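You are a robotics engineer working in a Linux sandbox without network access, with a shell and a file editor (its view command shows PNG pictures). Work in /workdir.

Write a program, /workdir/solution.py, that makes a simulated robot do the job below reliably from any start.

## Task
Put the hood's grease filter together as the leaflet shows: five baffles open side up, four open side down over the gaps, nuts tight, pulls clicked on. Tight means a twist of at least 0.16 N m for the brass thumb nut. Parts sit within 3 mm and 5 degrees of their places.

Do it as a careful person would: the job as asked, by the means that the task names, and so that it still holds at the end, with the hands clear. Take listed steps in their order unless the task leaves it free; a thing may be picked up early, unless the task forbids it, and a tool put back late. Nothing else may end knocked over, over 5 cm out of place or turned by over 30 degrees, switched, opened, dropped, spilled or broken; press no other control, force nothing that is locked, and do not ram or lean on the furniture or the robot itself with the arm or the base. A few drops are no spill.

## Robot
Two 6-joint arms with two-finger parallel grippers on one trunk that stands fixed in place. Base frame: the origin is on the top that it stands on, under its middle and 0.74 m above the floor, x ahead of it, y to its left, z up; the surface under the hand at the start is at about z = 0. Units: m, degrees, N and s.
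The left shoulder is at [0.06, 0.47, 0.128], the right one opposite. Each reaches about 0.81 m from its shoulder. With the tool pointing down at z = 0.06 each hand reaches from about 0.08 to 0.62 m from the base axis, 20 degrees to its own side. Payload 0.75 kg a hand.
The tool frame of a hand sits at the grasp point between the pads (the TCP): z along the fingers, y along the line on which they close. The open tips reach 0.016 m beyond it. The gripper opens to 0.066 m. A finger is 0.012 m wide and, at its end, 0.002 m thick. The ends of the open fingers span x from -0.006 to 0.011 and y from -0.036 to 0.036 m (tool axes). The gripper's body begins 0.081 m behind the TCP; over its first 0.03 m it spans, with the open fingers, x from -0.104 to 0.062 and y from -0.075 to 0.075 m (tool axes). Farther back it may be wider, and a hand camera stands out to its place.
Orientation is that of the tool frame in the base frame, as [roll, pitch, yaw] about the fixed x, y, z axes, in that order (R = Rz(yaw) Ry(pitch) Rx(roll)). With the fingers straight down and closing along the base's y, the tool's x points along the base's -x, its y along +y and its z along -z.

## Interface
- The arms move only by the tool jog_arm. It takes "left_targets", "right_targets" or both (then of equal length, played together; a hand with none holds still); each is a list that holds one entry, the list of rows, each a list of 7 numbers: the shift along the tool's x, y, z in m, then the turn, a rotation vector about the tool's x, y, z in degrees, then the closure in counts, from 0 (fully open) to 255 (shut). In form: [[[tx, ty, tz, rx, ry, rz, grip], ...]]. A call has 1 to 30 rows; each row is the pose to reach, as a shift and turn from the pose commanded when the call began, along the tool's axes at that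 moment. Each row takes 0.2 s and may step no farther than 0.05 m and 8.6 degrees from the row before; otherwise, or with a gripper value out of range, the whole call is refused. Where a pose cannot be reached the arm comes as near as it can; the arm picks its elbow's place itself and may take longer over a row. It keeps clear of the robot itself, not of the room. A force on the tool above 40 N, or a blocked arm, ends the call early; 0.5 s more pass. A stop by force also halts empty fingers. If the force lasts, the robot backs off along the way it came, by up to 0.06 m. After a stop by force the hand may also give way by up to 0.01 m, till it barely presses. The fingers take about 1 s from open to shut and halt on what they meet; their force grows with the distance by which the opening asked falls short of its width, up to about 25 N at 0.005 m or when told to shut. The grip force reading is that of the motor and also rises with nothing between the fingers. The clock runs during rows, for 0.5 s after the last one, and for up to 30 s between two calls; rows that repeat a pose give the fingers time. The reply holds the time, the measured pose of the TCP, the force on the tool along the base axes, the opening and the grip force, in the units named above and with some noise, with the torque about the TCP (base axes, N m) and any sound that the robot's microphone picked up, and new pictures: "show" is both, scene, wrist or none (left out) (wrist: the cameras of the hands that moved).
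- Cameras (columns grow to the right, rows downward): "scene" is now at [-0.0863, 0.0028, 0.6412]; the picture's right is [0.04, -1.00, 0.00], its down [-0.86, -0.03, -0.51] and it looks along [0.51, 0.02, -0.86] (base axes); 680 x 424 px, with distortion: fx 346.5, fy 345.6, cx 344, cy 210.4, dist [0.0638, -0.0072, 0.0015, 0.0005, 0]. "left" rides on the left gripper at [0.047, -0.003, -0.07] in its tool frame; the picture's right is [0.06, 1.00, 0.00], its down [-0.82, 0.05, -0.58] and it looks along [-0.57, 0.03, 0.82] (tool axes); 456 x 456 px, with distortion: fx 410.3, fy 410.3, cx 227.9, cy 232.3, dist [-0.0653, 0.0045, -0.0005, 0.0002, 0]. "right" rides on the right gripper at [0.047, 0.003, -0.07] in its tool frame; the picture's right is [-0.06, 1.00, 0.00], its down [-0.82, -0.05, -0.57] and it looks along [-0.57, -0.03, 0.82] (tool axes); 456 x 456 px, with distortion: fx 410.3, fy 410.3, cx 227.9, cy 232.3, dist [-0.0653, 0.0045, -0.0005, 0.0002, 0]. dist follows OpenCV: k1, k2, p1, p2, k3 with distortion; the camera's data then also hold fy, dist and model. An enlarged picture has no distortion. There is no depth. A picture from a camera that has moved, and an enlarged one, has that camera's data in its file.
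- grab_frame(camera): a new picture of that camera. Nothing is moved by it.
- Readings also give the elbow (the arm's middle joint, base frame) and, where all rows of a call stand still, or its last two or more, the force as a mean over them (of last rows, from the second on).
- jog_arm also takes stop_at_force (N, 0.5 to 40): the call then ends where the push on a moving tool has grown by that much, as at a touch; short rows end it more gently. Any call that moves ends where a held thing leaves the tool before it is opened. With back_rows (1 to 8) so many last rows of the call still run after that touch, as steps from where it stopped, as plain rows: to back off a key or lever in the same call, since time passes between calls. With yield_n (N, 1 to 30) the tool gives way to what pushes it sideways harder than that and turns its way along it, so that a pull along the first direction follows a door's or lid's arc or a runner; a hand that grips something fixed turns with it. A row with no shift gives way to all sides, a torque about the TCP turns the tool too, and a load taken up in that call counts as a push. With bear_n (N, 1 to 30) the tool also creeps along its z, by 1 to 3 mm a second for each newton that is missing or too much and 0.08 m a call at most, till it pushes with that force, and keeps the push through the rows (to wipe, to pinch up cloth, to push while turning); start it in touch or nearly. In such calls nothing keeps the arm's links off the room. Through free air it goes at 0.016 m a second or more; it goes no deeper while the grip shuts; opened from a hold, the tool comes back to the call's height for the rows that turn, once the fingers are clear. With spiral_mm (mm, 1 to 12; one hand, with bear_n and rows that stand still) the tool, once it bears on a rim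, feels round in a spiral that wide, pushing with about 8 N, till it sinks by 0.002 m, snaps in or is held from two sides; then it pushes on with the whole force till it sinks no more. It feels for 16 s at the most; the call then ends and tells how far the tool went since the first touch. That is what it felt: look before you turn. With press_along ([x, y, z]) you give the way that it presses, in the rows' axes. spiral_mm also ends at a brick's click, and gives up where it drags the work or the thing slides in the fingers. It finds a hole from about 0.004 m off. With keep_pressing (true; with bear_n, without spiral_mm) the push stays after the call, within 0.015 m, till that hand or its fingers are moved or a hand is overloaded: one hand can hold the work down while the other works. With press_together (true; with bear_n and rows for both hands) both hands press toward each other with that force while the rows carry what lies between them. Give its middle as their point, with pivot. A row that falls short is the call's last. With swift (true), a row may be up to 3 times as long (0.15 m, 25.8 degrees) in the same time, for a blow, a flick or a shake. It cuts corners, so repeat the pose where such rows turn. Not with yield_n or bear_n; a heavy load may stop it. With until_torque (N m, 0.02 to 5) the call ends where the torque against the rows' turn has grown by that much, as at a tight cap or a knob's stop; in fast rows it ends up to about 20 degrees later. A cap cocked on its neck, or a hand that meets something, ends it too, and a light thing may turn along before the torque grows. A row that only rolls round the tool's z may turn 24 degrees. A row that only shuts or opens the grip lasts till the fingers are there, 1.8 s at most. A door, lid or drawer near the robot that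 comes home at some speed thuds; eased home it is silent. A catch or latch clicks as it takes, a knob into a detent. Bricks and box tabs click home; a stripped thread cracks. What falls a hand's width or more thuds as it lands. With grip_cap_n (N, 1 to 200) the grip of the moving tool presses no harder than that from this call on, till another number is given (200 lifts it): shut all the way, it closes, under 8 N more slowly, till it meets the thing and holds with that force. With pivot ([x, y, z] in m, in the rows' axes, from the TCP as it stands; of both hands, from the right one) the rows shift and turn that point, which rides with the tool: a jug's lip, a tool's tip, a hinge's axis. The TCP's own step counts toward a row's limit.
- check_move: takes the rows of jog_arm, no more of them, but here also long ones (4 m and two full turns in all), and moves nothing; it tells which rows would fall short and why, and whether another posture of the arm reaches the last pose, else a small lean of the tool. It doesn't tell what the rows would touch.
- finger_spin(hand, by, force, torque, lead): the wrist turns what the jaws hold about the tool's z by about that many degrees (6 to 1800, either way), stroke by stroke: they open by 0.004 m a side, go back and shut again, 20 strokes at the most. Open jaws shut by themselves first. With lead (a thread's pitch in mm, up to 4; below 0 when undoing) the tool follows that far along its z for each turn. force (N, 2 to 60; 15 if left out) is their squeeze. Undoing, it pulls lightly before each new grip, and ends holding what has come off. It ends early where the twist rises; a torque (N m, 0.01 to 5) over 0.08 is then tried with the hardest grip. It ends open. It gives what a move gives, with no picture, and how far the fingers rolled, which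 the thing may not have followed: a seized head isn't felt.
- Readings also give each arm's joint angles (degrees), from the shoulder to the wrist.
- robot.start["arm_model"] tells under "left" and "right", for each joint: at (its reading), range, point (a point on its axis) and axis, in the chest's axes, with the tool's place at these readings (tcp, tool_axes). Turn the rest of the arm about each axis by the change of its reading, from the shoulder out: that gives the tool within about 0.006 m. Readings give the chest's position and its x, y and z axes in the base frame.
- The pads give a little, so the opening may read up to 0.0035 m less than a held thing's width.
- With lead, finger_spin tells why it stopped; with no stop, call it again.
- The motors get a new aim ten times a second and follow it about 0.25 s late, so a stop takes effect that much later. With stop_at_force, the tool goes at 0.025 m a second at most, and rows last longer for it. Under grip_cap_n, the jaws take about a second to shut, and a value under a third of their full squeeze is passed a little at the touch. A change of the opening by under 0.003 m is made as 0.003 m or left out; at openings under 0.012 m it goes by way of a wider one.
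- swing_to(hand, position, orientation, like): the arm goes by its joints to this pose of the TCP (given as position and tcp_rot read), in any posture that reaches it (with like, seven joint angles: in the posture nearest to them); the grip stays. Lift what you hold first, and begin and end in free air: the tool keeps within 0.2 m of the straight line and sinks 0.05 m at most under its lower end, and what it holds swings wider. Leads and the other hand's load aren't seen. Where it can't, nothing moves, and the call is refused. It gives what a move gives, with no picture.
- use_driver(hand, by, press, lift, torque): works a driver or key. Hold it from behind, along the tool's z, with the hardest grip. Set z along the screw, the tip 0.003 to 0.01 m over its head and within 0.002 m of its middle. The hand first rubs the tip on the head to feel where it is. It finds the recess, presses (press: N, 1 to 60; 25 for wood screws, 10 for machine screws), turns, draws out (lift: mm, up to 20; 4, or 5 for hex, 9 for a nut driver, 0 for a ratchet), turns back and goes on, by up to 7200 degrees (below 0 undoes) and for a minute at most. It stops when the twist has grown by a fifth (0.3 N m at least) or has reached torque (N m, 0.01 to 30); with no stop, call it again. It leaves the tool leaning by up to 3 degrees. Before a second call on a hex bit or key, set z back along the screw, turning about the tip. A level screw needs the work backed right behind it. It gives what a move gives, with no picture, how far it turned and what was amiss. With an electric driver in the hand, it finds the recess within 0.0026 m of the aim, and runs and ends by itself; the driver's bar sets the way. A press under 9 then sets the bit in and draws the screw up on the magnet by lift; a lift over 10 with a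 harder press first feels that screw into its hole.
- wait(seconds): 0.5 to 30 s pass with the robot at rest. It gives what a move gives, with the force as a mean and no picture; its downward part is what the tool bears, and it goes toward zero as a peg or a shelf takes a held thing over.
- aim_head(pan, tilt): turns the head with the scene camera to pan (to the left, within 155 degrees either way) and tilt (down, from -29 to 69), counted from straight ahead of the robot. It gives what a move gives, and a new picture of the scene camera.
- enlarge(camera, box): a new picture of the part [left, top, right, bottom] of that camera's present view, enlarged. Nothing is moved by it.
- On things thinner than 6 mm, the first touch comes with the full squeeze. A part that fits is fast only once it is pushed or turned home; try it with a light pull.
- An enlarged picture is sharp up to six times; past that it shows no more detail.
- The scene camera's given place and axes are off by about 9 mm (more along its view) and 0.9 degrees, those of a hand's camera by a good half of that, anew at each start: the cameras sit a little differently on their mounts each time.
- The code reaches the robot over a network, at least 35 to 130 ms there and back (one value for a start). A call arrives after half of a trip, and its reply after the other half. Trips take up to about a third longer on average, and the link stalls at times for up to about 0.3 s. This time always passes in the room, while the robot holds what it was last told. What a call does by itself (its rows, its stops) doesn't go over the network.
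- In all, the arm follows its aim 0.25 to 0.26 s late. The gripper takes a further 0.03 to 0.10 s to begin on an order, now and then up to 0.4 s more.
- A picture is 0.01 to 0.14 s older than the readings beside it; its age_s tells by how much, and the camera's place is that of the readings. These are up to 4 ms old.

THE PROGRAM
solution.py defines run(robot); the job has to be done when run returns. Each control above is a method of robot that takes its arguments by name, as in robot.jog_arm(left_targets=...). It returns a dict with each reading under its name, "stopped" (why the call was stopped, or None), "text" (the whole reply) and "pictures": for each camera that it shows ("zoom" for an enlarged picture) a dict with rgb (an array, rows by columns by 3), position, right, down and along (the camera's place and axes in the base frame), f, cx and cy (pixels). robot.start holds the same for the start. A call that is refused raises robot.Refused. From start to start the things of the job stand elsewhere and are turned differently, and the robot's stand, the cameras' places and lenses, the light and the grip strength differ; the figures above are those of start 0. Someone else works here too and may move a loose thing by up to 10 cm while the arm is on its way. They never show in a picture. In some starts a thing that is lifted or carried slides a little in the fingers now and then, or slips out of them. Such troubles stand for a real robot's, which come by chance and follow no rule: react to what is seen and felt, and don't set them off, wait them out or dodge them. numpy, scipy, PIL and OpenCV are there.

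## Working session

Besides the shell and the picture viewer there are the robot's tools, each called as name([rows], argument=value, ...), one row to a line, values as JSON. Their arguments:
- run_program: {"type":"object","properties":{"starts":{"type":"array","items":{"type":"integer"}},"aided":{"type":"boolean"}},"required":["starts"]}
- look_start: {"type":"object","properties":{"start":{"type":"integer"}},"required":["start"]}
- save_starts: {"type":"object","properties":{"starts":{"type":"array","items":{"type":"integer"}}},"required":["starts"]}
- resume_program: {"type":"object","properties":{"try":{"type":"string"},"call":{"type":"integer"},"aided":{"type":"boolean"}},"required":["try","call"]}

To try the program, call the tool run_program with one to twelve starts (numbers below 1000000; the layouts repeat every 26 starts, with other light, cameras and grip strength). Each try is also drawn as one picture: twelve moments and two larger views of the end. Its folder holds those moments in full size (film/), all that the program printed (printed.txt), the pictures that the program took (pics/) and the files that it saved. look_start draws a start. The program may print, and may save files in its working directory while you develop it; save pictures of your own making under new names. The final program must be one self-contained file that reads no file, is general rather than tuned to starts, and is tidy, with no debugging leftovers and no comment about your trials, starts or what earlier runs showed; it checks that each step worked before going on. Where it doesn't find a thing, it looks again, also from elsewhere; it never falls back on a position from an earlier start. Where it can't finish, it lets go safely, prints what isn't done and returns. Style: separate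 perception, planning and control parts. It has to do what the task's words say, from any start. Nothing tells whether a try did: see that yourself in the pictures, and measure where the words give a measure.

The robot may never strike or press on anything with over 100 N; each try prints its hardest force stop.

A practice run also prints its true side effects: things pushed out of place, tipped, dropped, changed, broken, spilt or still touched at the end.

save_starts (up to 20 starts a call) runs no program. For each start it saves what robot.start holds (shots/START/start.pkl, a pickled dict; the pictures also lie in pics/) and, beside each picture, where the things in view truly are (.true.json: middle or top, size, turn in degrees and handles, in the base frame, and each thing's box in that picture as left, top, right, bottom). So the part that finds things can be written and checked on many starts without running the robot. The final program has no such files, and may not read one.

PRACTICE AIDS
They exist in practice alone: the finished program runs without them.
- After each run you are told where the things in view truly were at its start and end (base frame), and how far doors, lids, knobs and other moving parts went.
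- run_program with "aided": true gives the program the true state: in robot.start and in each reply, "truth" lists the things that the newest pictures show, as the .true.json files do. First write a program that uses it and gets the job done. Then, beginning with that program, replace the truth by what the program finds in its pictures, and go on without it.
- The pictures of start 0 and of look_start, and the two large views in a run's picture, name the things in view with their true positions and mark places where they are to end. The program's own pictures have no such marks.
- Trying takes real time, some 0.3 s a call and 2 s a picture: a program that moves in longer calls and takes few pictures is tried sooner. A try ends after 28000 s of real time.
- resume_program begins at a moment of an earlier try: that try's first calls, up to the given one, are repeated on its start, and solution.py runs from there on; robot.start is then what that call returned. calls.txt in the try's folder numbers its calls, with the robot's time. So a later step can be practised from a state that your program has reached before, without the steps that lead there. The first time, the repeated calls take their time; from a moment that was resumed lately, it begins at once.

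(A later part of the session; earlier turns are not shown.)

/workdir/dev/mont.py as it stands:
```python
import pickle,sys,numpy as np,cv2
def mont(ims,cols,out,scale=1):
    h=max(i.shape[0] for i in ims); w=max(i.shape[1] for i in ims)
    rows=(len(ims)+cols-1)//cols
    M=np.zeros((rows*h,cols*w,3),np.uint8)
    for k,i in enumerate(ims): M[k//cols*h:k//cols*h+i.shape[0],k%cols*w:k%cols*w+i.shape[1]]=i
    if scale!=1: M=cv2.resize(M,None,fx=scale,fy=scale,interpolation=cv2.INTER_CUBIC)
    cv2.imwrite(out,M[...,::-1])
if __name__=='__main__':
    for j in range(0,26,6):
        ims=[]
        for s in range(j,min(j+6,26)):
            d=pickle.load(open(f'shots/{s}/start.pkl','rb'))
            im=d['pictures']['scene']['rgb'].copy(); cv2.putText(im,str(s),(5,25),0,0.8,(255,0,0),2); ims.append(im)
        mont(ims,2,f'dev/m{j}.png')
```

run_program(starts=[78,79,81,82,83,85,88,98,99,100,101,102], aided=true)

```text
start 78: the program ran to its end; ended at 1353 s after 934 calls; force stops 0; side effects: none; picture: runs/034_start78/film.png
truly, at the start (base frame, m): filter frame middle [0.37, 0.07, 0.025], turned -90.0 degrees; filter baffle middle [0.33, 0.511, 0.016], turned 90.0 degrees; filter baffle middle [0.33, 0.453, 0.016], turned 90.0 degrees; filter baffle middle [0.33, 0.395, 0.016], turned -90.0 degrees; filter baffle middle [0.33, 0.337, 0.016], turned 90.0 degrees; filter baffle middle [0.33, 0.279, 0.016], turned -90.0 degrees; filter baffle middle [0.323, -0.12, 0.016], turned 90.0 degrees; filter baffle middle [0.323, -0.176, 0.016], turned -90.0 degrees; filter baffle middle [0.323, -0.232, 0.016], turned 90.0 degrees; filter baffle middle [0.324, -0.288, 0.016], turned 90.0 degrees; blue clamp bar middle [0.493, 0.395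, 0.021], turned -90.0 degrees; blue clamp bar middle [0.486, -0.245, 0.021], turned -90.0 degrees; black pull middle [0.39, -0.34, 0.023], turned 90.0 degrees; black pull middle [0.071, -0.299, 0.014], turned -29.0 degrees; brass thumb nut middle [0.279, -0.489, 0.007], turned -25.0 degrees; brass thumb nut middle [0.115, -0.09, 0.007], turned -2.0 degrees
truly, at the end (base frame, m): filter frame middle [0.33, 0.052, 0.025], turned -90.0 degrees; filter baffle middle [0.331, 0.125, 0.017], turned 90.0 degrees; filter baffle middle [0.331, 0.028, 0.017], turned 91.0 degrees; filter baffle middle [0.33, 0.052, 0.011], turned -90.0 degrees; filter baffle middle [0.33, 0.076, 0.017], turned 90.0 degrees; filter baffle middle [0.331, 0.005, 0.011], turned -90.0 degrees; filter baffle middle [0.33, 0.101, 0.011], turned 90.0 degrees; filter baffle middle [0.332, -0.043, 0.011], turned -90.0 degrees; filter baffle middle [0.33, -0.019, 0.017], turned 90.0 degrees; filter baffle middle [0.33, 0.148, 0.011], turned -90.0 degrees; blue clamp bar middle [0.45, 0.053, 0.031], turned 90.0 degrees; blue clamp bar middle [0.21, 0.052, 0.031], turned 90.0 degrees; black pull middle [0.331, -0.083, 0.042], turned 122.0 degrees; black pull middle [0.33, 0.187, 0.042], turned -132.0 degrees; brass thumb nut middle [0.211, -0.048, 0.04], turned -29.0 degrees; brass thumb nut middle [0.45, 0.153, 0.04], turned -146.0 degrees
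The grease filter is put together.

start 79: the program ran to its end; ended at 1495 s after 1046 calls; force stops 0; side effects: none; picture: runs/034_start79/film.png
truly, at the start (base frame, m): filter frame middle [0.37, -0.13, 0.025], turned -90.0 degrees; filter baffle middle [0.33, 0.311, 0.016], turned 90.0 degrees; filter baffle middle [0.33, 0.253, 0.016], turned 90.0 degrees; filter baffle middle [0.33, 0.195, 0.016], turned -90.0 degrees; filter baffle middle [0.33, 0.137, 0.016], turned 90.0 degrees; filter baffle middle [0.33, 0.079, 0.016], turned -90.0 degrees; filter baffle middle [0.33, -0.329, 0.016], turned 90.0 degrees; filter baffle middle [0.33, -0.385, 0.016], turned -90.0 degrees; filter baffle middle [0.33, -0.441, 0.016], turned 90.0 degrees; filter baffle middle [0.33, -0.497, 0.016], turned 90.0 degrees; blue clamp bar middle [0.493, 0.195, 0.021], turned -90.0 degrees; blue clamp bar middle [0.493, -0.455, 0.021], turned -90.0 degrees; black pull middle [0.396, -0.549, 0.023], turned 90.0 degrees; black pull middle [0.288, -0.654, 0.014], turned 52.0 degrees; brass thumb nut middle [0.209, -0.563, 0.011], turned 142.0 degrees; brass thumb nut middle [0.134, -0.307, 0.007], turned -162.0 degrees
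truly, at the end (base frame, m): filter frame middle [0.328, -0.154, 0.025], turned -91.0 degrees; filter baffle middle [0.327, -0.249, 0.011], turned -91.0 degrees; filter baffle middle [0.328, -0.153, 0.011], turned -91.0 degrees; filter baffle middle [0.33, -0.058, 0.011], turned -91.0 degrees; filter baffle middle [0.33, -0.082, 0.017], turned 89.0 degrees; filter baffle middle [0.328, -0.201, 0.011], turned 89.0 degrees; filter baffle middle [0.327, -0.225, 0.017], turned 89.0 degrees; filter baffle middle [0.33, -0.105, 0.011], turned -91.0 degrees; filter baffle middle [0.329, -0.129, 0.017], turned 89.0 degrees; filter baffle middle [0.328, -0.177, 0.017], turned 89.0 degrees; blue clamp bar middle [0.208, -0.151, 0.031], turned -91.0 degrees; blue clamp bar middle [0.448, -0.156, 0.031], turned 89.0 degrees; black pull middle [0.325, -0.289, 0.042], turned 131.0 degrees; black pull middle [0.331, -0.019, 0.042], turned 158.0 degrees; brass thumb nut middle [0.45, -0.056, 0.04], turned -38.0 degrees; brass thumb nut middle [0.206, -0.251, 0.04], turned -170.0 degrees
Trying again: the baffle isn't where it was.
Trying again: the baffle isn't where it was.
The grease filter is put together.

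start 81: the program ran to its end; ended at 1414 s after 938 calls; force stops 0; side effects: none; picture: runs/034_start81/film.png
truly, at the start (base frame, m): filter frame middle [0.382, 0.069, 0.025], turned -89.0 degrees; filter baffle middle [0.33, 0.511, 0.016], turned 90.0 degrees; filter baffle middle [0.33, 0.453, 0.016], turned 90.0 degrees; filter baffle middle [0.33, 0.395, 0.016], turned -90.0 degrees; filter baffle middle [0.33, 0.337, 0.016], turned 90.0 degrees; filter baffle middle [0.33, 0.279, 0.016], turned -90.0 degrees; filter baffle middle [0.33, -0.129, 0.016], turned 90.0 degrees; filter baffle middle [0.33, -0.185, 0.016], turned -90.0 degrees; filter baffle middle [0.33, -0.241, 0.016], turned 90.0 degrees; filter baffle middle [0.33, -0.297, 0.016], turned 90.0 degrees; blue clamp bar middle [0.493, 0.395, 0.021], turned -90.0 degrees; blue clamp bar middle [0.493, -0.255, 0.021], turned -90.0 degrees; black pull middle [0.396, -0.349, 0.023], turned 90.0 degrees; black pull middle [0.561, -0.337, 0.014], turned -159.0 degrees; brass thumb nut middle [0.225, -0.396, 0.016], turned 157.0 degrees; brass thumb nut middle [0.41, -0.459, 0.007], turned 110.0 degrees
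truly, at the end (base frame, m): filter frame middle [0.34, 0.052, 0.025], turned -89.0 degrees; filter baffle middle [0.341, 0.028, 0.017], turned 91.0 degrees; filter baffle middle [0.339, 0.123, 0.017], turned 91.0 degrees; filter baffle middle [0.342, 0.003, 0.011], turned -89.0 degrees; filter baffle middle [0.34, 0.075, 0.017], turned 91.0 degrees; filter baffle middle [0.339, 0.052, 0.011], turned -88.0 degrees; filter baffle middle [0.34, 0.099, 0.011], turned -89.0 degrees; filter baffle middle [0.343, -0.044, 0.011], turned 91.0 degrees; filter baffle middle [0.341, -0.02, 0.017], turned 91.0 degrees; filter baffle middle [0.338, 0.147, 0.011], turned 91.0 degrees; blue clamp bar middle [0.459, 0.055, 0.031], turned 92.0 degrees; blue clamp bar middle [0.22, 0.049, 0.031], turned 91.0 degrees; black pull middle [0.336, 0.187, 0.042], turned -73.0 degrees; black pull middle [0.343, -0.083, 0.042], turned -114.0 degrees; brass thumb nut middle [0.217, 0.148, 0.04], turned 14.0 degrees; brass thumb nut middle [0.462, -0.045, 0.04], turned 106.0 degrees
Trying again: the left arm stopped: stopped in row 7 (left hand): the held thing left the tool; the commanded pose is now the measured one.
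The grease filter is put together.

start 82: the program ran to its end; ended at 1831 s after 1364 calls; force stops 0; side effects: none; picture: runs/034_start82/film.png
truly, at the start (base frame, m): filter frame middle [0.33, -0.036, 0.025], turned -88.0 degrees; filter baffle middle [0.28, 0.411, 0.016], turned 90.0 degrees; filter baffle middle [0.28, 0.353, 0.016], turned 90.0 degrees; filter baffle middle [0.28, 0.295, 0.016], turned -90.0 degrees; filter baffle middle [0.28, 0.237, 0.016], turned 90.0 degrees; filter baffle middle [0.28, 0.179, 0.016], turned -90.0 degrees; filter baffle middle [0.28, -0.229, 0.016], turned 90.0 degrees; filter baffle middle [0.28, -0.285, 0.016], turned -90.0 degrees; filter baffle middle [0.28, -0.341, 0.016], turned 90.0 degrees; filter baffle middle [0.28, -0.397, 0.016], turned 90.0 degrees; blue clamp bar middle [0.443, 0.295, 0.021], turned -90.0 degrees; blue clamp bar middle [0.443, -0.355, 0.021], turned -90.0 degrees; black pull middle [0.346, -0.449, 0.023], turned 90.0 degrees; black pull middle [0.518, -0.315, 0.014], turned 8.0 degrees; brass thumb nut middle [0.24, -0.57, 0.007], turned -103.0 degrees; brass thumb nut middle [0.384, -0.6, 0.007], turned 169.0 degrees
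truly, at the end (base frame, m): filter frame middle [0.329, -0.035, 0.025], turned -88.0 degrees; filter baffle middle [0.33, -0.084, 0.011], turned -88.0 degrees; filter baffle middle [0.328, -0.011, 0.017], turned 92.0 degrees; filter baffle middle [0.328, -0.035, 0.011], turned -88.0 degrees; filter baffle middle [0.327, 0.037, 0.017], turned 92.0 degrees; filter baffle middle [0.327, 0.013, 0.011], turned -88.0 degrees; filter baffle middle [0.332, -0.107, 0.017], turned 92.0 degrees; filter baffle middle [0.332, -0.131, 0.011], turned -88.0 degrees; filter baffle middle [0.33, -0.059, 0.017], turned 92.0 degrees; filter baffle middle [0.326, 0.061, 0.011], turned -88.0 degrees; blue clamp bar middle [0.45, -0.031, 0.031], turned 92.0 degrees; blue clamp bar middle [0.208, -0.039, 0.031], turned 92.0 degrees; black pull middle [0.334, -0.17, 0.042], turned 145.0 degrees; black pull middle [0.325, 0.1, 0.042], turned 57.0 degrees; brass thumb nut middle [0.453, -0.131, 0.04], turned 49.0 degrees; brass thumb nut middle [0.213, -0.139, 0.04], turned -116.0 degrees
Trying again: the thumb nut isn't tight on its bar.
Trying again: the thumb nut isn't tight on its bar.
Trying again: the thumb nut isn't tight on its bar.
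The grease filter is put together.

start 83: the program ran to its end; ended at 1280 s after 906 calls; force stops 0; side effects: none; picture: runs/034_start83/film.png
truly, at the start (base frame, m): filter frame middle [0.378, 0.078, 0.025], turned -93.0 degrees; filter baffle middle [0.33, 0.511, 0.016], turned 90.0 degrees; filter baffle middle [0.33, 0.453, 0.016], turned 90.0 degrees; filter baffle middle [0.33, 0.395, 0.016], turned -90.0 degrees; filter baffle middle [0.33, 0.337, 0.016], turned 90.0 degrees; filter baffle middle [0.33, 0.279, 0.016], turned -90.0 degrees; filter baffle middle [0.33, -0.129, 0.016], turned 90.0 degrees; filter baffle middle [0.33, -0.185, 0.016], turned -90.0 degrees; filter baffle middle [0.33, -0.241, 0.016], turned 90.0 degrees; filter baffle middle [0.33, -0.297, 0.016], turned 90.0 degrees; blue clamp bar middle [0.493, 0.395, 0.021], turned -90.0 degrees; blue clamp bar middle [0.493, -0.255, 0.021], turned -90.0 degrees; black pull middle [0.396, -0.349, 0.023], turned 90.0 degrees; black pull middle [0.434, -0.502, 0.014], turned -106.0 degrees; brass thumb nut middle [0.172, -0.076, 0.007], turned 177.0 degrees; brass thumb nut middle [0.169, -0.34, 0.007], turned -90.0 degrees
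truly, at the end (base frame, m): filter frame middle [0.332, 0.065, 0.025], turned -92.0 degrees; filter baffle middle [0.334, 0.089, 0.017], turned 88.0 degrees; filter baffle middle [0.331, 0.041, 0.017], turned 88.0 degrees; filter baffle middle [0.332, 0.066, 0.011], turned -92.0 degrees; filter baffle middle [0.334, 0.137, 0.017], turned 88.0 degrees; filter baffle middle [0.33, 0.018, 0.011], turned -92.0 degrees; filter baffle middle [0.336, 0.161, 0.011], turned -92.0 degrees; filter baffle middle [0.328, -0.03, 0.011], turned 88.0 degrees; filter baffle middle [0.33, -0.006, 0.017], turned 88.0 degrees; filter baffle middle [0.334, 0.113, 0.011], turned -92.0 degrees; blue clamp bar middle [0.453, 0.06, 0.031], turned 88.0 degrees; blue clamp bar middle [0.213, 0.071, 0.031], turned -92.0 degrees; black pull middle [0.327, -0.07, 0.042], turned 134.0 degrees; black pull middle [0.337, 0.2, 0.042], turned 77.0 degrees; brass thumb nut middle [0.456, 0.161, 0.04], turned 102.0 degrees; brass thumb nut middle [0.216, 0.17, 0.04], turned 81.0 degrees
The grease filter is put together.

start 85: the program ran to its end; ended at 1520 s after 1075 calls; force stops 0; side effects: none; picture: runs/034_start85/film.png
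truly, at the start (base frame, m): filter frame middle [0.37, 0.02, 0.025], turned -90.0 degrees; filter baffle middle [0.33, 0.461, 0.016], turned 90.0 degrees; filter baffle middle [0.33, 0.403, 0.016], turned 90.0 degrees; filter baffle middle [0.33, 0.345, 0.016], turned -90.0 degrees; filter baffle middle [0.33, 0.287, 0.016], turned 90.0 degrees; filter baffle middle [0.33, 0.229, 0.016], turned -90.0 degrees; filter baffle middle [0.33, -0.179, 0.016], turned 90.0 degrees; filter baffle middle [0.33, -0.235, 0.016], turned -90.0 degrees; filter baffle middle [0.33, -0.291, 0.016], turned 90.0 degrees; filter baffle middle [0.33, -0.347, 0.016], turned 90.0 degrees; blue clamp bar middle [0.493, 0.345, 0.021], turned -90.0 degrees; blue clamp bar middle [0.493, -0.305, 0.021], turned -90.0 degrees; black pull middle [0.396, -0.399, 0.023], turned 90.0 degrees; black pull middle [0.504, -0.501, 0.014], turned -176.0 degrees; brass thumb nut middle [0.342, -0.452, 0.016], turned -50.0 degrees; brass thumb nut middle [0.31, -0.532, 0.007], turned -86.0 degrees
truly, at the end (base frame, m): filter frame middle [0.356, 0.01, 0.025], turned -91.0 degrees; filter baffle middle [0.356, -0.085, 0.011], turned -91.0 degrees; filter baffle middle [0.356, 0.083, 0.017], turned 89.0 degrees; filter baffle middle [0.357, 0.01, 0.011], turned -91.0 degrees; filter baffle middle [0.356, 0.034, 0.017], turned 89.0 degrees; filter baffle middle [0.356, 0.058, 0.011], turned -90.0 degrees; filter baffle middle [0.356, -0.061, 0.017], turned 89.0 degrees; filter baffle middle [0.355, -0.038, 0.011], turned -90.0 degrees; filter baffle middle [0.356, -0.014, 0.017], turned 89.0 degrees; filter baffle middle [0.358, 0.106, 0.011], turned 89.0 degrees; blue clamp bar middle [0.476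, 0.008, 0.031], turned -90.0 degrees; blue clamp bar middle [0.237, 0.01, 0.031], turned 89.0 degrees; black pull middle [0.357, 0.145, 0.042], turned -70.0 degrees; black pull middle [0.355, -0.125, 0.042], turned -134.0 degrees; brass thumb nut middle [0.477, 0.109, 0.04], turned 135.0 degrees; brass thumb nut middle [0.475, -0.091, 0.04], turned -41.0 degrees
Trying again: the baffle isn't where it was.
Trying again: the right arm stopped: out of reach.
The grease filter is put together.

start 88: the program ran to its end; ended at 458 s after 295 calls; force stops 0; side effects: baffle is still touched; picture: runs/034_start88/film.png
truly, at the start (base frame, m): filter frame middle [0.37, 0.07, 0.025], turned -90.0 degrees; filter baffle middle [0.33, 0.511, 0.016], turned 90.0 degrees; filter baffle middle [0.33, 0.453, 0.016], turned 90.0 degrees; filter baffle middle [0.33, 0.395, 0.016], turned -90.0 degrees; filter baffle middle [0.33, 0.337, 0.016], turned 90.0 degrees; filter baffle middle [0.33, 0.279, 0.016], turned -90.0 degrees; filter baffle middle [0.33, -0.129, 0.016], turned 90.0 degrees; filter baffle middle [0.161, -0.218, 0.007], turned 179.0 degrees; filter baffle middle [0.33, -0.241, 0.016], turned 90.0 degrees; filter baffle middle [0.33, -0.297, 0.016], turned 90.0 degrees; blue clamp bar middle [0.493, 0.395, 0.021], turned -90.0 degrees; blue clamp bar middle [0.493, -0.255, 0.021], turned -90.0 degrees; black pull middle [0.396, -0.349, 0.023], turned 90.0 degrees; black pull middle [0.195, -0.351, 0.012], turned 90.0 degrees; brass thumb nut middle [0.437, -0.511, 0.007], turned -163.0 degrees; brass thumb nut middle [0.297, -0.436, 0.007], turned -47.0 degrees
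truly, at the end (base frame, m): filter frame middle [0.338, 0.047, 0.025], turned -91.0 degrees; filter baffle middle [0.33, 0.511, 0.016], turned 90.0 degrees; filter baffle middle [0.307, 0.001, 0.163], turned -164.0 degrees; filter baffle middle [0.339, 0.095, 0.011], turned -91.0 degrees; filter baffle middle [0.33, 0.337, 0.016], turned 90.0 degrees; filter baffle middle [0.337, 0.047, 0.011], turned -91.0 degrees; filter baffle middle [0.33, -0.129, 0.016], turned 90.0 degrees; filter baffle middle [0.337, -0.049, 0.011], turned 89.0 degrees; filter baffle middle [0.33, -0.241, 0.016], turned 90.0 degrees; filter baffle middle [0.33, -0.297, 0.016], turned 90.0 degrees; blue clamp bar middle [0.493, 0.395, 0.021], turned -90.0 degrees; blue clamp bar middle [0.493, -0.255, 0.021], turned -90.0 degrees; black pull middle [0.396, -0.349, 0.023], turned 90.0 degrees; black pull middle [0.195, -0.351, 0.012], turned 90.0 degrees; brass thumb nut middle [0.437, -0.511, 0.007], turned -163.0 degrees; brass thumb nut middle [0.297, -0.436, 0.007], turned -47.0 degrees
Trying again: the right hand's camera doesn't show the frame.
Trying again: the right hand's camera doesn't show the frame.
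Trying again: the right hand's camera doesn't show the frame.
Trying again: the right hand's camera doesn't show the frame.
Trying again: the baffle doesn't show to the other hand.
Trying again: the baffle doesn't show to the other hand.
Trying again: the baffle doesn't show to the other hand.
Trying again: the baffle doesn't show to the other hand.
Trying again: the baffle doesn't show to the other hand.
Trying again: the baffle doesn't show to the other hand.
Trying again: the baffle doesn't show to the other hand.
Trying again: the baffle doesn't show to the other hand.

start 98: the program ran to its end; ended at 1630 s after 1093 calls; force stops 0; side effects: none; picture: runs/034_start98/film.png
truly, at the start (base frame, m): filter frame middle [0.379, 0.072, 0.025], turned -93.0 degrees; filter baffle middle [0.33, 0.511, 0.016], turned 90.0 degrees; filter baffle middle [0.33, 0.453, 0.016], turned 90.0 degrees; filter baffle middle [0.33, 0.395, 0.016], turned -90.0 degrees; filter baffle middle [0.33, 0.337, 0.016], turned 90.0 degrees; filter baffle middle [0.33, 0.279, 0.016], turned -90.0 degrees; filter baffle middle [0.33, -0.129, 0.016], turned 90.0 degrees; filter baffle middle [0.095, -0.148, 0.007], turned 174.0 degrees; filter baffle middle [0.33, -0.241, 0.016], turned 90.0 degrees; filter baffle middle [0.33, -0.297, 0.016], turned 90.0 degrees; blue clamp bar middle [0.493, 0.395, 0.021], turned -90.0 degrees; blue clamp bar middle [0.493, -0.255, 0.021], turned -90.0 degrees; black pull middle [0.396, -0.349, 0.023], turned 90.0 degrees; black pull middle [0.063, -0.341, 0.014], turned 148.0 degrees; brass thumb nut middle [0.307, -0.44, 0.007], turned -106.0 degrees; brass thumb nut middle [0.432, -0.51, 0.007], turned -155.0 degrees
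truly, at the end (base frame, m): filter frame middle [0.332, 0.058, 0.025], turned -92.0 degrees; filter baffle middle [0.333, 0.082, 0.017], turned 88.0 degrees; filter baffle middle [0.331, 0.034, 0.017], turned 88.0 degrees; filter baffle middle [0.333, 0.058, 0.011], turned -92.0 degrees; filter baffle middle [0.335, 0.129, 0.017], turned 88.0 degrees; filter baffle middle [0.331, 0.01, 0.011], turned -92.0 degrees; filter baffle middle [0.33, -0.014, 0.017], turned 88.0 degrees; filter baffle middle [0.329, -0.038, 0.011], turned 88.0 degrees; filter baffle middle [0.336, 0.154, 0.011], turned -92.0 degrees; filter baffle middle [0.334, 0.106, 0.011], turned -92.0 degrees; blue clamp bar middle [0.453, 0.053, 0.031], turned 88.0 degrees; blue clamp bar middle [0.213, 0.063, 0.031], turned 88.0 degrees; black pull middle [0.327, -0.077, 0.042], turned 135.0 degrees; black pull middle [0.337, 0.193, 0.042], turned 26.0 degrees; brass thumb nut middle [0.456, 0.154, 0.04], turned 149.0 degrees; brass thumb nut middle [0.448, -0.046, 0.04], turned -114.0 degrees
Trying again: the left arm stopped: stopped in row 6 (left hand): the held thing left the tool; the commanded pose is now the measured one.
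Trying again: the thumb nut isn't where it was.
Trying again: the pull didn't snap on.
The grease filter is put together.

start 99: the program ran to its end; ended at 1434 s after 964 calls; force stops 0; side effects: none; picture: runs/034_start99/film.png
truly, at the start (base frame, m): filter frame middle [0.371, 0.078, 0.025], turned -90.0 degrees; filter baffle middle [0.33, 0.511, 0.016], turned 90.0 degrees; filter baffle middle [0.33, 0.453, 0.016], turned 90.0 degrees; filter baffle middle [0.33, 0.395, 0.016], turned -90.0 degrees; filter baffle middle [0.33, 0.337, 0.016], turned 90.0 degrees; filter baffle middle [0.585, 0.416, 0.007], turned -172.0 degrees; filter baffle middle [0.325, -0.115, 0.016], turned 90.0 degrees; filter baffle middle [0.325, -0.171, 0.016], turned -90.0 degrees; filter baffle middle [0.325, -0.227, 0.016], turned 90.0 degrees; filter baffle middle [0.325, -0.283, 0.016], turned 90.0 degrees; blue clamp bar middle [0.493, 0.395, 0.021], turned -90.0 degrees; blue clamp bar middle [0.488, -0.241, 0.021], turned -90.0 degrees; black pull middle [0.391, -0.335, 0.023], turned 90.0 degrees; black pull middle [0.212, -0.434, 0.014], turned 166.0 degrees; brass thumb nut middle [0.248, -0.449, 0.007], turned -87.0 degrees; brass thumb nut middle [0.261, -0.508, 0.007], turned 34.0 degrees
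truly, at the end (base frame, m): filter frame middle [0.331, 0.065, 0.025], turned -90.0 degrees; filter baffle middle [0.33, 0.089, 0.017], turned 91.0 degrees; filter baffle middle [0.33, 0.042, 0.017], turned 90.0 degrees; filter baffle middle [0.331, 0.065, 0.011], turned -90.0 degrees; filter baffle middle [0.33, 0.137, 0.017], turned 91.0 degrees; filter baffle middle [0.331, 0.017, 0.011], turned 91.0 degrees; filter baffle middle [0.331, 0.113, 0.011], turned -90.0 degrees; filter baffle middle [0.332, -0.03, 0.011], turned 91.0 degrees; filter baffle middle [0.332, -0.007, 0.017], turned 91.0 degrees; filter baffle middle [0.331, 0.161, 0.011], turned 90.0 degrees; blue clamp bar middle [0.452, 0.066, 0.031], turned -90.0 degrees; blue clamp bar middle [0.212, 0.065, 0.031], turned -90.0 degrees; black pull middle [0.332, -0.07, 0.042], turned 137.0 degrees; black pull middle [0.33, 0.2, 0.042], turned 73.0 degrees; brass thumb nut middle [0.21, 0.164, 0.04], turned -167.0 degrees; brass thumb nut middle [0.452, -0.034, 0.04], turned 75.0 degrees
The grease filter is put together.

start 100: the program ran to its end; ended at 501 s after 318 calls; force stops 0; side effects: none; picture: runs/034_start100/film.png
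truly, at the start (base frame, m): filter frame middle [0.375, -0.125, 0.025], turned -89.0 degrees; filter baffle middle [0.33, 0.311, 0.016], turned 90.0 degrees; filter baffle middle [0.33, 0.253, 0.016], turned 90.0 degrees; filter baffle middle [0.608, 0.239, 0.007], turned 21.0 degrees; filter baffle middle [0.33, 0.137, 0.016], turned 90.0 degrees; filter baffle middle [0.33, 0.079, 0.016], turned -90.0 degrees; filter baffle middle [0.33, -0.329, 0.016], turned 90.0 degrees; filter baffle middle [0.33, -0.385, 0.016], turned -90.0 degrees; filter baffle middle [0.33, -0.441, 0.016], turned 90.0 degrees; filter baffle middle [0.33, -0.497, 0.016], turned 90.0 degrees; blue clamp bar middle [0.493, 0.195, 0.021], turned -90.0 degrees; blue clamp bar middle [0.493, -0.455, 0.021], turned -90.0 degrees; black pull middle [0.396, -0.549, 0.023], turned 90.0 degrees; black pull middle [0.445, -0.665, 0.014], turned 173.0 degrees; brass thumb nut middle [0.274, -0.583, 0.016], turned -170.0 degrees; brass thumb nut middle [0.15, -0.613, 0.007], turned 31.0 degrees
truly, at the end (base frame, m): filter frame middle [0.339, -0.143, 0.025], turned -89.0 degrees; filter baffle middle [0.339, -0.142, 0.011], turned -89.0 degrees; filter baffle middle [0.33, 0.253, 0.016], turned 90.0 degrees; filter baffle middle [0.338, 0.307, 0.016], turned 90.0 degrees; filter baffle middle [0.33, 0.137, 0.016], turned 90.0 degrees; filter baffle middle [0.337, -0.047, 0.011], turned 91.0 degrees; filter baffle middle [0.33, -0.329, 0.016], turned 90.0 degrees; filter baffle middle [0.339, -0.094, 0.011], turned -89.0 degrees; filter baffle middle [0.33, -0.441, 0.016], turned 90.0 degrees; filter baffle middle [0.33, -0.497, 0.016], turned 90.0 degrees; blue clamp bar middle [0.493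, 0.195, 0.021], turned -90.0 degrees; blue clamp bar middle [0.493, -0.455, 0.021], turned -90.0 degrees; black pull middle [0.396, -0.549, 0.023], turned 90.0 degrees; black pull middle [0.445, -0.665, 0.014], turned 173.0 degrees; brass thumb nut middle [0.274, -0.583, 0.016], turned -170.0 degrees; brass thumb nut middle [0.15, -0.613, 0.007], turned 31.0 degrees
Trying again: the left arm stopped: stopped in row 6 (left hand): the held thing left the tool; the commanded pose is now the measured one.
Trying again: the baffle doesn't show to the other hand.
Trying again: the baffle doesn't show to the other hand.
Trying again: the baffle doesn't show to the other hand.
Trying again: the baffle doesn't show to the other hand.
Trying again: the baffle doesn't show to the other hand.
Trying again: the baffle doesn't show to the other hand.
Trying again: the baffle doesn't show to the other hand.
Trying again: the baffle doesn't show to the other hand.
Trying again: the baffle doesn't show to the other hand.
Trying again: the baffle doesn't show to the other hand.
Trying again: the baffle doesn't show to the other hand.
Not done: lower baffle, lower baffle, upper baffle, upper baffle, upper baffle, upper baffle, clamp bar, clamp bar, thumb nut, thumb nut, thumb nut, thumb nut, pull, pull.

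start 101: the program ran to its end; ended at 1322 s after 898 calls; force stops 0; side effects: none; picture: runs/034_start101/film.png
truly, at the start (base frame, m): filter frame middle [0.325, 0.007, 0.025], turned -89.0 degrees; filter baffle middle [0.28, 0.461, 0.016], turned 90.0 degrees; filter baffle middle [0.28, 0.403, 0.016], turned 90.0 degrees; filter baffle middle [0.28, 0.345, 0.016], turned -90.0 degrees; filter baffle middle [0.28, 0.287, 0.016], turned 90.0 degrees; filter baffle middle [0.28, 0.229, 0.016], turned -90.0 degrees; filter baffle middle [0.28, -0.179, 0.016], turned 90.0 degrees; filter baffle middle [0.28, -0.235, 0.016], turned -90.0 degrees; filter baffle middle [0.28, -0.291, 0.016], turned 90.0 degrees; filter baffle middle [0.28, -0.347, 0.016], turned 90.0 degrees; blue clamp bar middle [0.443, 0.345, 0.021], turned -90.0 degrees; blue clamp bar middle [0.443, -0.305, 0.021], turned -90.0 degrees; black pull middle [0.346, -0.399, 0.023], turned 90.0 degrees; black pull middle [0.516, -0.357, 0.014], turned -55.0 degrees; brass thumb nut middle [0.357, -0.551, 0.007], turned -165.0 degrees; brass thumb nut middle [0.468, -0.559, 0.007], turned -97.0 degrees
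truly, at the end (base frame, m): filter frame middle [0.326, 0.009, 0.025], turned -89.0 degrees; filter baffle middle [0.327, -0.087, 0.011], turned -90.0 degrees; filter baffle middle [0.325, 0.081, 0.017], turned 91.0 degrees; filter baffle middle [0.327, 0.009, 0.011], turned -90.0 degrees; filter baffle middle [0.325, 0.033, 0.017], turned 91.0 degrees; filter baffle middle [0.325, 0.105, 0.011], turned 91.0 degrees; filter baffle middle [0.326, -0.015, 0.017], turned 91.0 degrees; filter baffle middle [0.326, -0.039, 0.011], turned -90.0 degrees; filter baffle middle [0.327, -0.063, 0.017], turned 90.0 degrees; filter baffle middle [0.326, 0.057, 0.011], turned -89.0 degrees; blue clamp bar middle [0.446, 0.01, 0.031], turned 91.0 degrees; blue clamp bar middle [0.206, 0.009, 0.031], turned -90.0 degrees; black pull middle [0.346, -0.399, 0.023], turned 90.0 degrees; black pull middle [0.516, -0.357, 0.014], turned -55.0 degrees; brass thumb nut middle [0.447, -0.09, 0.04], turned -138.0 degrees; brass thumb nut middle [0.207, -0.092, 0.04], turned -42.0 degrees
Trying again: the baffle isn't where it was.
Trying again: the clamp bar doesn't go into its seat.
Trying again: the thumb nut isn't tight on its bar.
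Trying again: no thumb nut can be taken and brought to its seat.
Trying again: no thumb nut can be taken and brought to its seat.
Trying again: no thumb nut can be taken and brought to its seat.
Trying again: no thumb nut can be taken and brought to its seat.
Trying again: no thumb nut can be taken and brought to its seat.
Trying again: no thumb nut can be taken and brought to its seat.
Trying again: no thumb nut can be taken and brought to its seat.
Trying again: no thumb nut can be taken and brought to its seat.
Trying again: no thumb nut can be taken and brought to its seat.

start 102: the program ran to its end; ended at 1561 s after 1067 calls; force stops 0; side effects: none; picture: runs/034_start102/film.png
truly, at the start (base frame, m): filter frame middle [0.37, 0.02, 0.025], turned -90.0 degrees; filter baffle middle [0.33, 0.461, 0.016], turned 90.0 degrees; filter baffle middle [0.33, 0.403, 0.016], turned 90.0 degrees; filter baffle middle [0.33, 0.345, 0.016], turned -90.0 degrees; filter baffle middle [0.33, 0.287, 0.016], turned 90.0 degrees; filter baffle middle [0.33, 0.229, 0.016], turned -90.0 degrees; filter baffle middle [0.33, -0.179, 0.016], turned 90.0 degrees; filter baffle middle [0.33, -0.235, 0.016], turned -90.0 degrees; filter baffle middle [0.33, -0.291, 0.016], turned 90.0 degrees; filter baffle middle [0.33, -0.347, 0.016], turned 90.0 degrees; blue clamp bar middle [0.493, 0.345, 0.021], turned -90.0 degrees; blue clamp bar middle [0.493, -0.305, 0.021], turned -90.0 degrees; black pull middle [0.396, -0.399, 0.023], turned 90.0 degrees; black pull middle [0.58, -0.232, 0.014], turned 164.0 degrees; brass thumb nut middle [0.182, -0.471, 0.007], turned 59.0 degrees; brass thumb nut middle [0.296, -0.448, 0.016], turned 7.0 degrees
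truly, at the end (base frame, m): filter frame middle [0.343, 0.001, 0.025], turned -92.0 degrees; filter baffle middle [0.345, 0.073, 0.017], turned 88.0 degrees; filter baffle middle [0.34, -0.095, 0.011], turned -92.0 degrees; filter baffle middle [0.344, 0.049, 0.011], turned -92.0 degrees; filter baffle middle [0.344, 0.025, 0.017], turned 88.0 degrees; filter baffle middle [0.344, 0.0, 0.011], turned -92.0 degrees; filter baffle middle [0.342, -0.071, 0.017], turned 88.0 degrees; filter baffle middle [0.343, -0.047, 0.011], turned -92.0 degrees; filter baffle middle [0.343, -0.023, 0.017], turned 88.0 degrees; filter baffle middle [0.347, 0.096, 0.011], turned 88.0 degrees; blue clamp bar middle [0.224, 0.005, 0.031], turned 88.0 degrees; blue clamp bar middle [0.464, -0.003, 0.031], turned -92.0 degrees; black pull middle [0.339, -0.134, 0.042], turned 134.0 degrees; black pull middle [0.348, 0.136, 0.042], turned -173.0 degrees; brass thumb nut middle [0.466, 0.097, 0.04], turned -91.0 degrees; brass thumb nut middle [0.22, -0.095, 0.04], turned 60.0 degrees
Trying again: the baffle isn't where it was.
Trying again: the right arm stopped: out of reach.
Trying again: the pull doesn't go into its seat.
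The grease filter is put together.
```

```bash
cd /workdir; sed -n 1,75p runs/034_start88/log.txt | cut -c1-170
```

```text
[6 10s]   try frame (362 47 0.0 yaw -2.0 tilt 0.0)
[6 10s]     ok H frame 0.85 ext 294 u 2.2 [ 2.4  0.  -4.  -0.2  0.9  0. ] of 0.85/135 (#0)
[8 14s]     ok H leaflet 0.68 ext 47 u 2.9 [12.6  9.6  1.3 -0.   3.4 -2.6] of 0.68/8 (#0)
[10 19s]     ok w fingers 0.96 ext 27 u 2.6 [ 1.7 -7.  -2.4 -0.1  0.   0.4] of 0.96/11 (#0)
[10 19s]     ok w frame 0.81 ext 306 u 2.1 [-3.2 12.2 -1.3 -0.9  0.4  1.4] of 0.81/127 (#0)
[12 21s]     ok w fingers 0.84 ext 31 u 0.6 [ 0.  -0.1  0.  -0.1  0.  -0.1] of 0.84/14 (#0)
[12 21s]     ok w frame 0.79 ext 276 u 2.1 [-0.5  2.6 -0.   0.  -0.2 -0.3] of 0.79/110 (#0)
[14 25s]     ok w frame 0.81 ext 219 u 1.1 [ 0.1  0.9  0.5  0.1 -0.   0.1] of 0.81/94 (#0)
[16 29s]     ok w frame 0.80 ext 262 u 1.0 [-0.4 -0.8 -0.5  0.   0.  -0.1] of 0.80/110 (#0)
[18 33s]     ok w frame 0.77 ext 229 u 1.8 [ 0.4 -1.2  1.9 -0.2 -0.3 -0.2] of 0.77/88 (#0)
[18 33s] calibrated left [-1.04  0.63 -1.49  0.42  1.68 -0.39] cam [ 6.7  0.1  3.1 -0.1  0.1 -0.4] head [-2.1  6.6  0.9  0.9 -0.3 -0.4]
[22 43s]     ok w fingers 0.93 ext 29 u 2.9 [-4.2  7.6  0.8 -0.4 -0.2 -0. ] of 0.93/10 (#0)
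[22 43s]     ok w frame 0.63 ext 307 u 3.5 [ -5.1 -17.2  -0.1   0.5   1.    4. ] of 0.63/68 (#0)
[24 46s]     ok w fingers 0.81 ext 33 u 1.0 [-0.  -0.1  0.  -0.1  0.  -0.1] of 0.81/13 (#0)
[24 46s]     ok w frame 0.70 ext 275 u 4.8 [ 4.6  1.  -0.9  0.8 -1.1  0.2] of 0.70/73 (#0)
[26 49s]     NO w frame 0.55 ext 219 u 2.7 [-3.4  1.7 -1.6  0.2  0.2  0. ] of 0.55/32 (#0)
[28 54s]     NO w frame 0.58 ext 269 u 3.1 [ 4.8 -1.7  1.3 -0.  -0.6 -0.1] of 0.58/46 (#0)
[30 57s]     NO w frame 0.56 ext 236 u 2.7 [ 0.7 -0.6  3.2  0.3 -0.2  0.1] of 0.56/37 (#0)
[30 57s] SETBACK the right hand's camera doesn't show the frame
[31 59s]   slid r 149 [ 0.6  1.  -0.6  0.   0.1  0.1] [ 1.  1. -3.]
[33 61s]     ok w fingers 0.91 ext 28 u 0.5 [-0.  0.  0. -0. -0. -0.] of 0.91/15 (#0)
[33 61s]     ok w frame 0.67 ext 299 u 1.8 [-1.7 -1.7 -0.4 -0.1  0.2 -0.1] of 0.67/85 (#0)
[35 64s]     ok w fingers 0.84 ext 33 u 0.3 [ 0. -0.  0. -0.  0. -0.] of 0.84/15 (#0)
[35 64s]     ok w frame 0.69 ext 279 u 3.7 [ 2.9  1.  -0.3  0.2 -0.6  0.2] of 0.69/78 (#0)
[37 67s]     NO w frame 0.57 ext 217 u 2.0 [-2.5  0.6 -1.1  0.   0.2  0. ] of 0.57/38 (#0)
[39 72s]     NO w frame 0.57 ext 256 u 2.4 [ 3.5 -1.4  0.6 -0.  -0.5 -0.1] of 0.57/45 (#0)
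[41 75s]     NO w frame 0.53 ext 229 u 2.7 [-0.1 -0.9  2.4  0.1 -0.2  0.2] of 0.53/29 (#0)
[41 75s] SETBACK the right hand's camera doesn't show the frame
[42 77s]   slid r 149 [ 0.6  1.8 -0.1 -0.1 -0.2 -0. ] [ 1.  1. -3.]
[44 78s]     ok w fingers 0.95 ext 29 u 0.5 [ 0. -0. -0. -0. -0. -0.] of 0.95/16 (#0)
[44 78s]     ok w frame 0.65 ext 290 u 1.8 [-2.2 -0.6 -0.2 -0.1  0.3  0. ] of 0.65/77 (#0)
[46 81s]     ok w fingers 0.79 ext 33 u 0.4 [ 0. -0. -0. -0. -0. -0.] of 0.79/13 (#0)
[46 81s]     ok w frame 0.67 ext 286 u 2.4 [ 2.6  0.4 -0.3  0.1 -0.3 -0.1] of 0.67/79 (#0)
[48 84s]     NO w frame 0.58 ext 221 u 1.8 [-1.8 -0.3 -1.3 -0.   0.2 -0. ] of 0.58/43 (#0)
[50 89s]     NO w frame 0.58 ext 258 u 2.2 [ 3.1 -0.4  0.6  0.1 -0.4 -0.2] of 0.58/49 (#0)
[52 93s]     NO w frame 0.54 ext 230 u 2.8 [-0.3 -0.5  2.5  0.1 -0.2  0.3] of 0.54/30 (#0)
[52 93s] SETBACK the right hand's camera doesn't show the frame
[53 94s]   slid r 150 [ 0.7  0.7 -0.  -0.1 -0.3 -0.2] [ 0.  2. -4.]
[55 96s]     ok w fingers 0.94 ext 29 u 0.4 [ 0. -0. -0. -0. -0. -0.] of 0.94/16 (#0)
[55 96s]     NO w frame 0.59 ext 307 u 1.6 [-1.8 -0.6 -0.3 -0.1  0.2  0. ] of 0.59/62 (#0)
[57 98s]     ok w fingers 0.82 ext 33 u 0.3 [ 0.  0. -0. -0.  0.  0.] of 0.82/14 (#0)
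[57 98s]     ok w frame 0.68 ext 287 u 1.5 [ 1.4  0.2 -0.2  0.1 -0.2 -0. ] of 0.68/85 (#0)
[59 102s]     NO w frame 0.54 ext 218 u 1.6 [-2.  -0.3 -0.9 -0.1  0.2  0.1] of 0.54/34 (#0)
[61 106s]     ok w frame 0.60 ext 255 u 1.9 [ 2.7 -0.6  0.3 -0.  -0.3 -0.1] of 0.60/54 (#0)
[63 110s]     NO w frame 0.53 ext 231 u 3.5 [-0.8 -0.8  2.4  0.  -0.2  0.3] of 0.53/27 (#0)
[63 110s] SETBACK the right hand's camera doesn't show the frame
[64 112s]   slid r 149 [ 0.8  0.8 -0.2  0.   0.1 -0.1] [ 0.  1. -3.]
[66 114s]     ok w fingers 0.93 ext 29 u 0.3 [ 0. -0. -0.  0. -0. -0.] of 0.93/16 (#0)
[66 114s]     ok w frame 0.62 ext 302 u 2.4 [-3.1 -0.5 -0.2 -0.1  0.3  0.1] of 0.62/67 (#0)
[68 116s]     ok w fingers 0.81 ext 33 u 0.4 [ 0. -0.  0. -0.  0. -0.] of 0.81/14 (#0)
[68 116s]     ok w frame 0.68 ext 279 u 2.4 [ 1.6  0.5 -0.4  0.1 -0.3  0.1] of 0.68/79 (#0)
[70 120s]     NO w frame 0.57 ext 219 u 1.6 [-1.5 -1.1 -1.3 -0.2  0.2  0.1] of 0.57/39 (#0)
[72 124s]     ok w frame 0.61 ext 257 u 1.6 [ 2.1 -0.1  0.4  0.1 -0.2 -0.2] of 0.61/56 (#0)
[74 128s]     NO w frame 0.52 ext 231 u 3.4 [-0.9 -0.7  1.7 -0.1 -0.2  0.4] of 0.52/25 (#0)
[74 128s] calibrated right [-0.71  1.   -1.52 -0.59  1.37  2.78] cam [-7.5 -2.5 -2.8  0.1 -0.2 -0.2] head [ 8.4  5.3  1.7  0.9 -0.3 -0.8]
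[74 128s] CK real 280 cpu 9 open [5, 4, 2, 4, 2]
[87 138s]   try clamp bar (509 378 18.0 yaw 88.0 tilt 0.0)
[87 138s]     ok H bar 0.98/p0.94 ext 78 u 2.3 [-4.5 12.9  1.6  0.  -0.1  1. ] of 0.98/43 (#0)
[88 138s]   try clamp bar (485 -280 18.0 yaw 88.0 tilt 0.0)
[88 138s]     ok H bar 0.96/p0.90 ext 77 u 1.0 [0.9 2.2 4.  0.  0.  0.7] of 0.96/44 (#0)
[89 138s]   try mat (360 -276 0.0 yaw -2.0 tilt 0.0)
[89 138s]     ok H mat 0.98 ext 65 u 1.0 [ 1.2 -0.1  0.4 -0.1  0.   0.6] of 0.98/38 (#0)
[90 138s]   try mat (384 379 0.0 yaw 0.0 tilt 0.0)
[90 138s]     ok H mat 0.95 ext 62 u 1.3 [-7.2 -5.1 -0.4 -0.  -0.  -1.2] of 0.95/35 (#0)
[91 138s]   try baffle (342 321 16.0 yaw 0.0 tilt 0.0)
[91 138s]     ok H baffle 0.92/p0.92 ext 89 u 1.4 [-8.   3.8 -0.1  0.   0.1  1.3] of 0.67/35 0.66/35 0.92/47 (#2)
[92 138s]   try baffle (318 -261 16.0 yaw -2.0 tilt 0.0)
[92 138s]     ok H baffle 0.95/p0.96 ext 91 u 0.8 [ 1.5 -1.8 -0.1 -0.   0.1 -0.5] of 0.54/20 0.55/21 0.95/51 (#2)
[93 138s]   try baffle (318 -317 16.0 yaw -2.0 tilt 0.0)
[93 138s]     ok H baffle 0.89/p0.90 ext 93 u 0.7 [-0.3 -0.8 -0.1 -0.   0.1 -0.4] of 0.53/19 0.52/18 0.89/47 (#2)
[94 138s]   try baffle (311 -148 16.0 yaw -2.0 tilt 0.0)
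[94 138s]     ok H baffle 0.90/p0.93 ext 92 u 1.4 [11.3 -0.4 -0.1 -0.   0.  -0.5] of 0.54/20 0.56/23 0.90/47 (#2)
[95 138s]   try baffle (330 263 16.0 yaw 0.0 tilt 0.0)
[95 138s]     ok H baffle 0.89/p0.83 ext 125 u 1.0 [ 2.3 -3.  -0.1 -0.   0.  -1.4] of 0.89/63 0.64/21 0.65/24 (#0)
[96 138s]   try baffle (335 497 16.0 yaw 0.0 tilt 0.0)
```

```bash
cd /workdir/dev; python3 - <<'EOF'
import cv2,numpy as np
from mont import mont
ims=[cv2.imread('/workdir/runs/034_start88/fits/%04d.jpg'%k)[...,::-1] for k in (10,22,24,26,28,30)]
mont(ims,3,'/workdir/a.png',1.0)
EOF
cat ../runs/034_start88/pics/022_right.json 2>/dev/null || ls ../runs/034_start88/pics | head -30
```

```text
000_left.json
000_left.png
000_right.json
000_right.png
000_scene.json
000_scene.png
006_zoom.json
006_zoom.png
007_zoom.json
007_zoom.png
009_scene.json
009_scene.png
010_zoom.json
010_zoom.png
013_left.json
013_left.png
015_left.json
015_left.png
018_left.json
018_left.png
020_left.json
020_left.png
023_left.json
023_left.png
028_right.json
028_right.png
030_right.json
030_right.png
033_right.json
033_right.png
```

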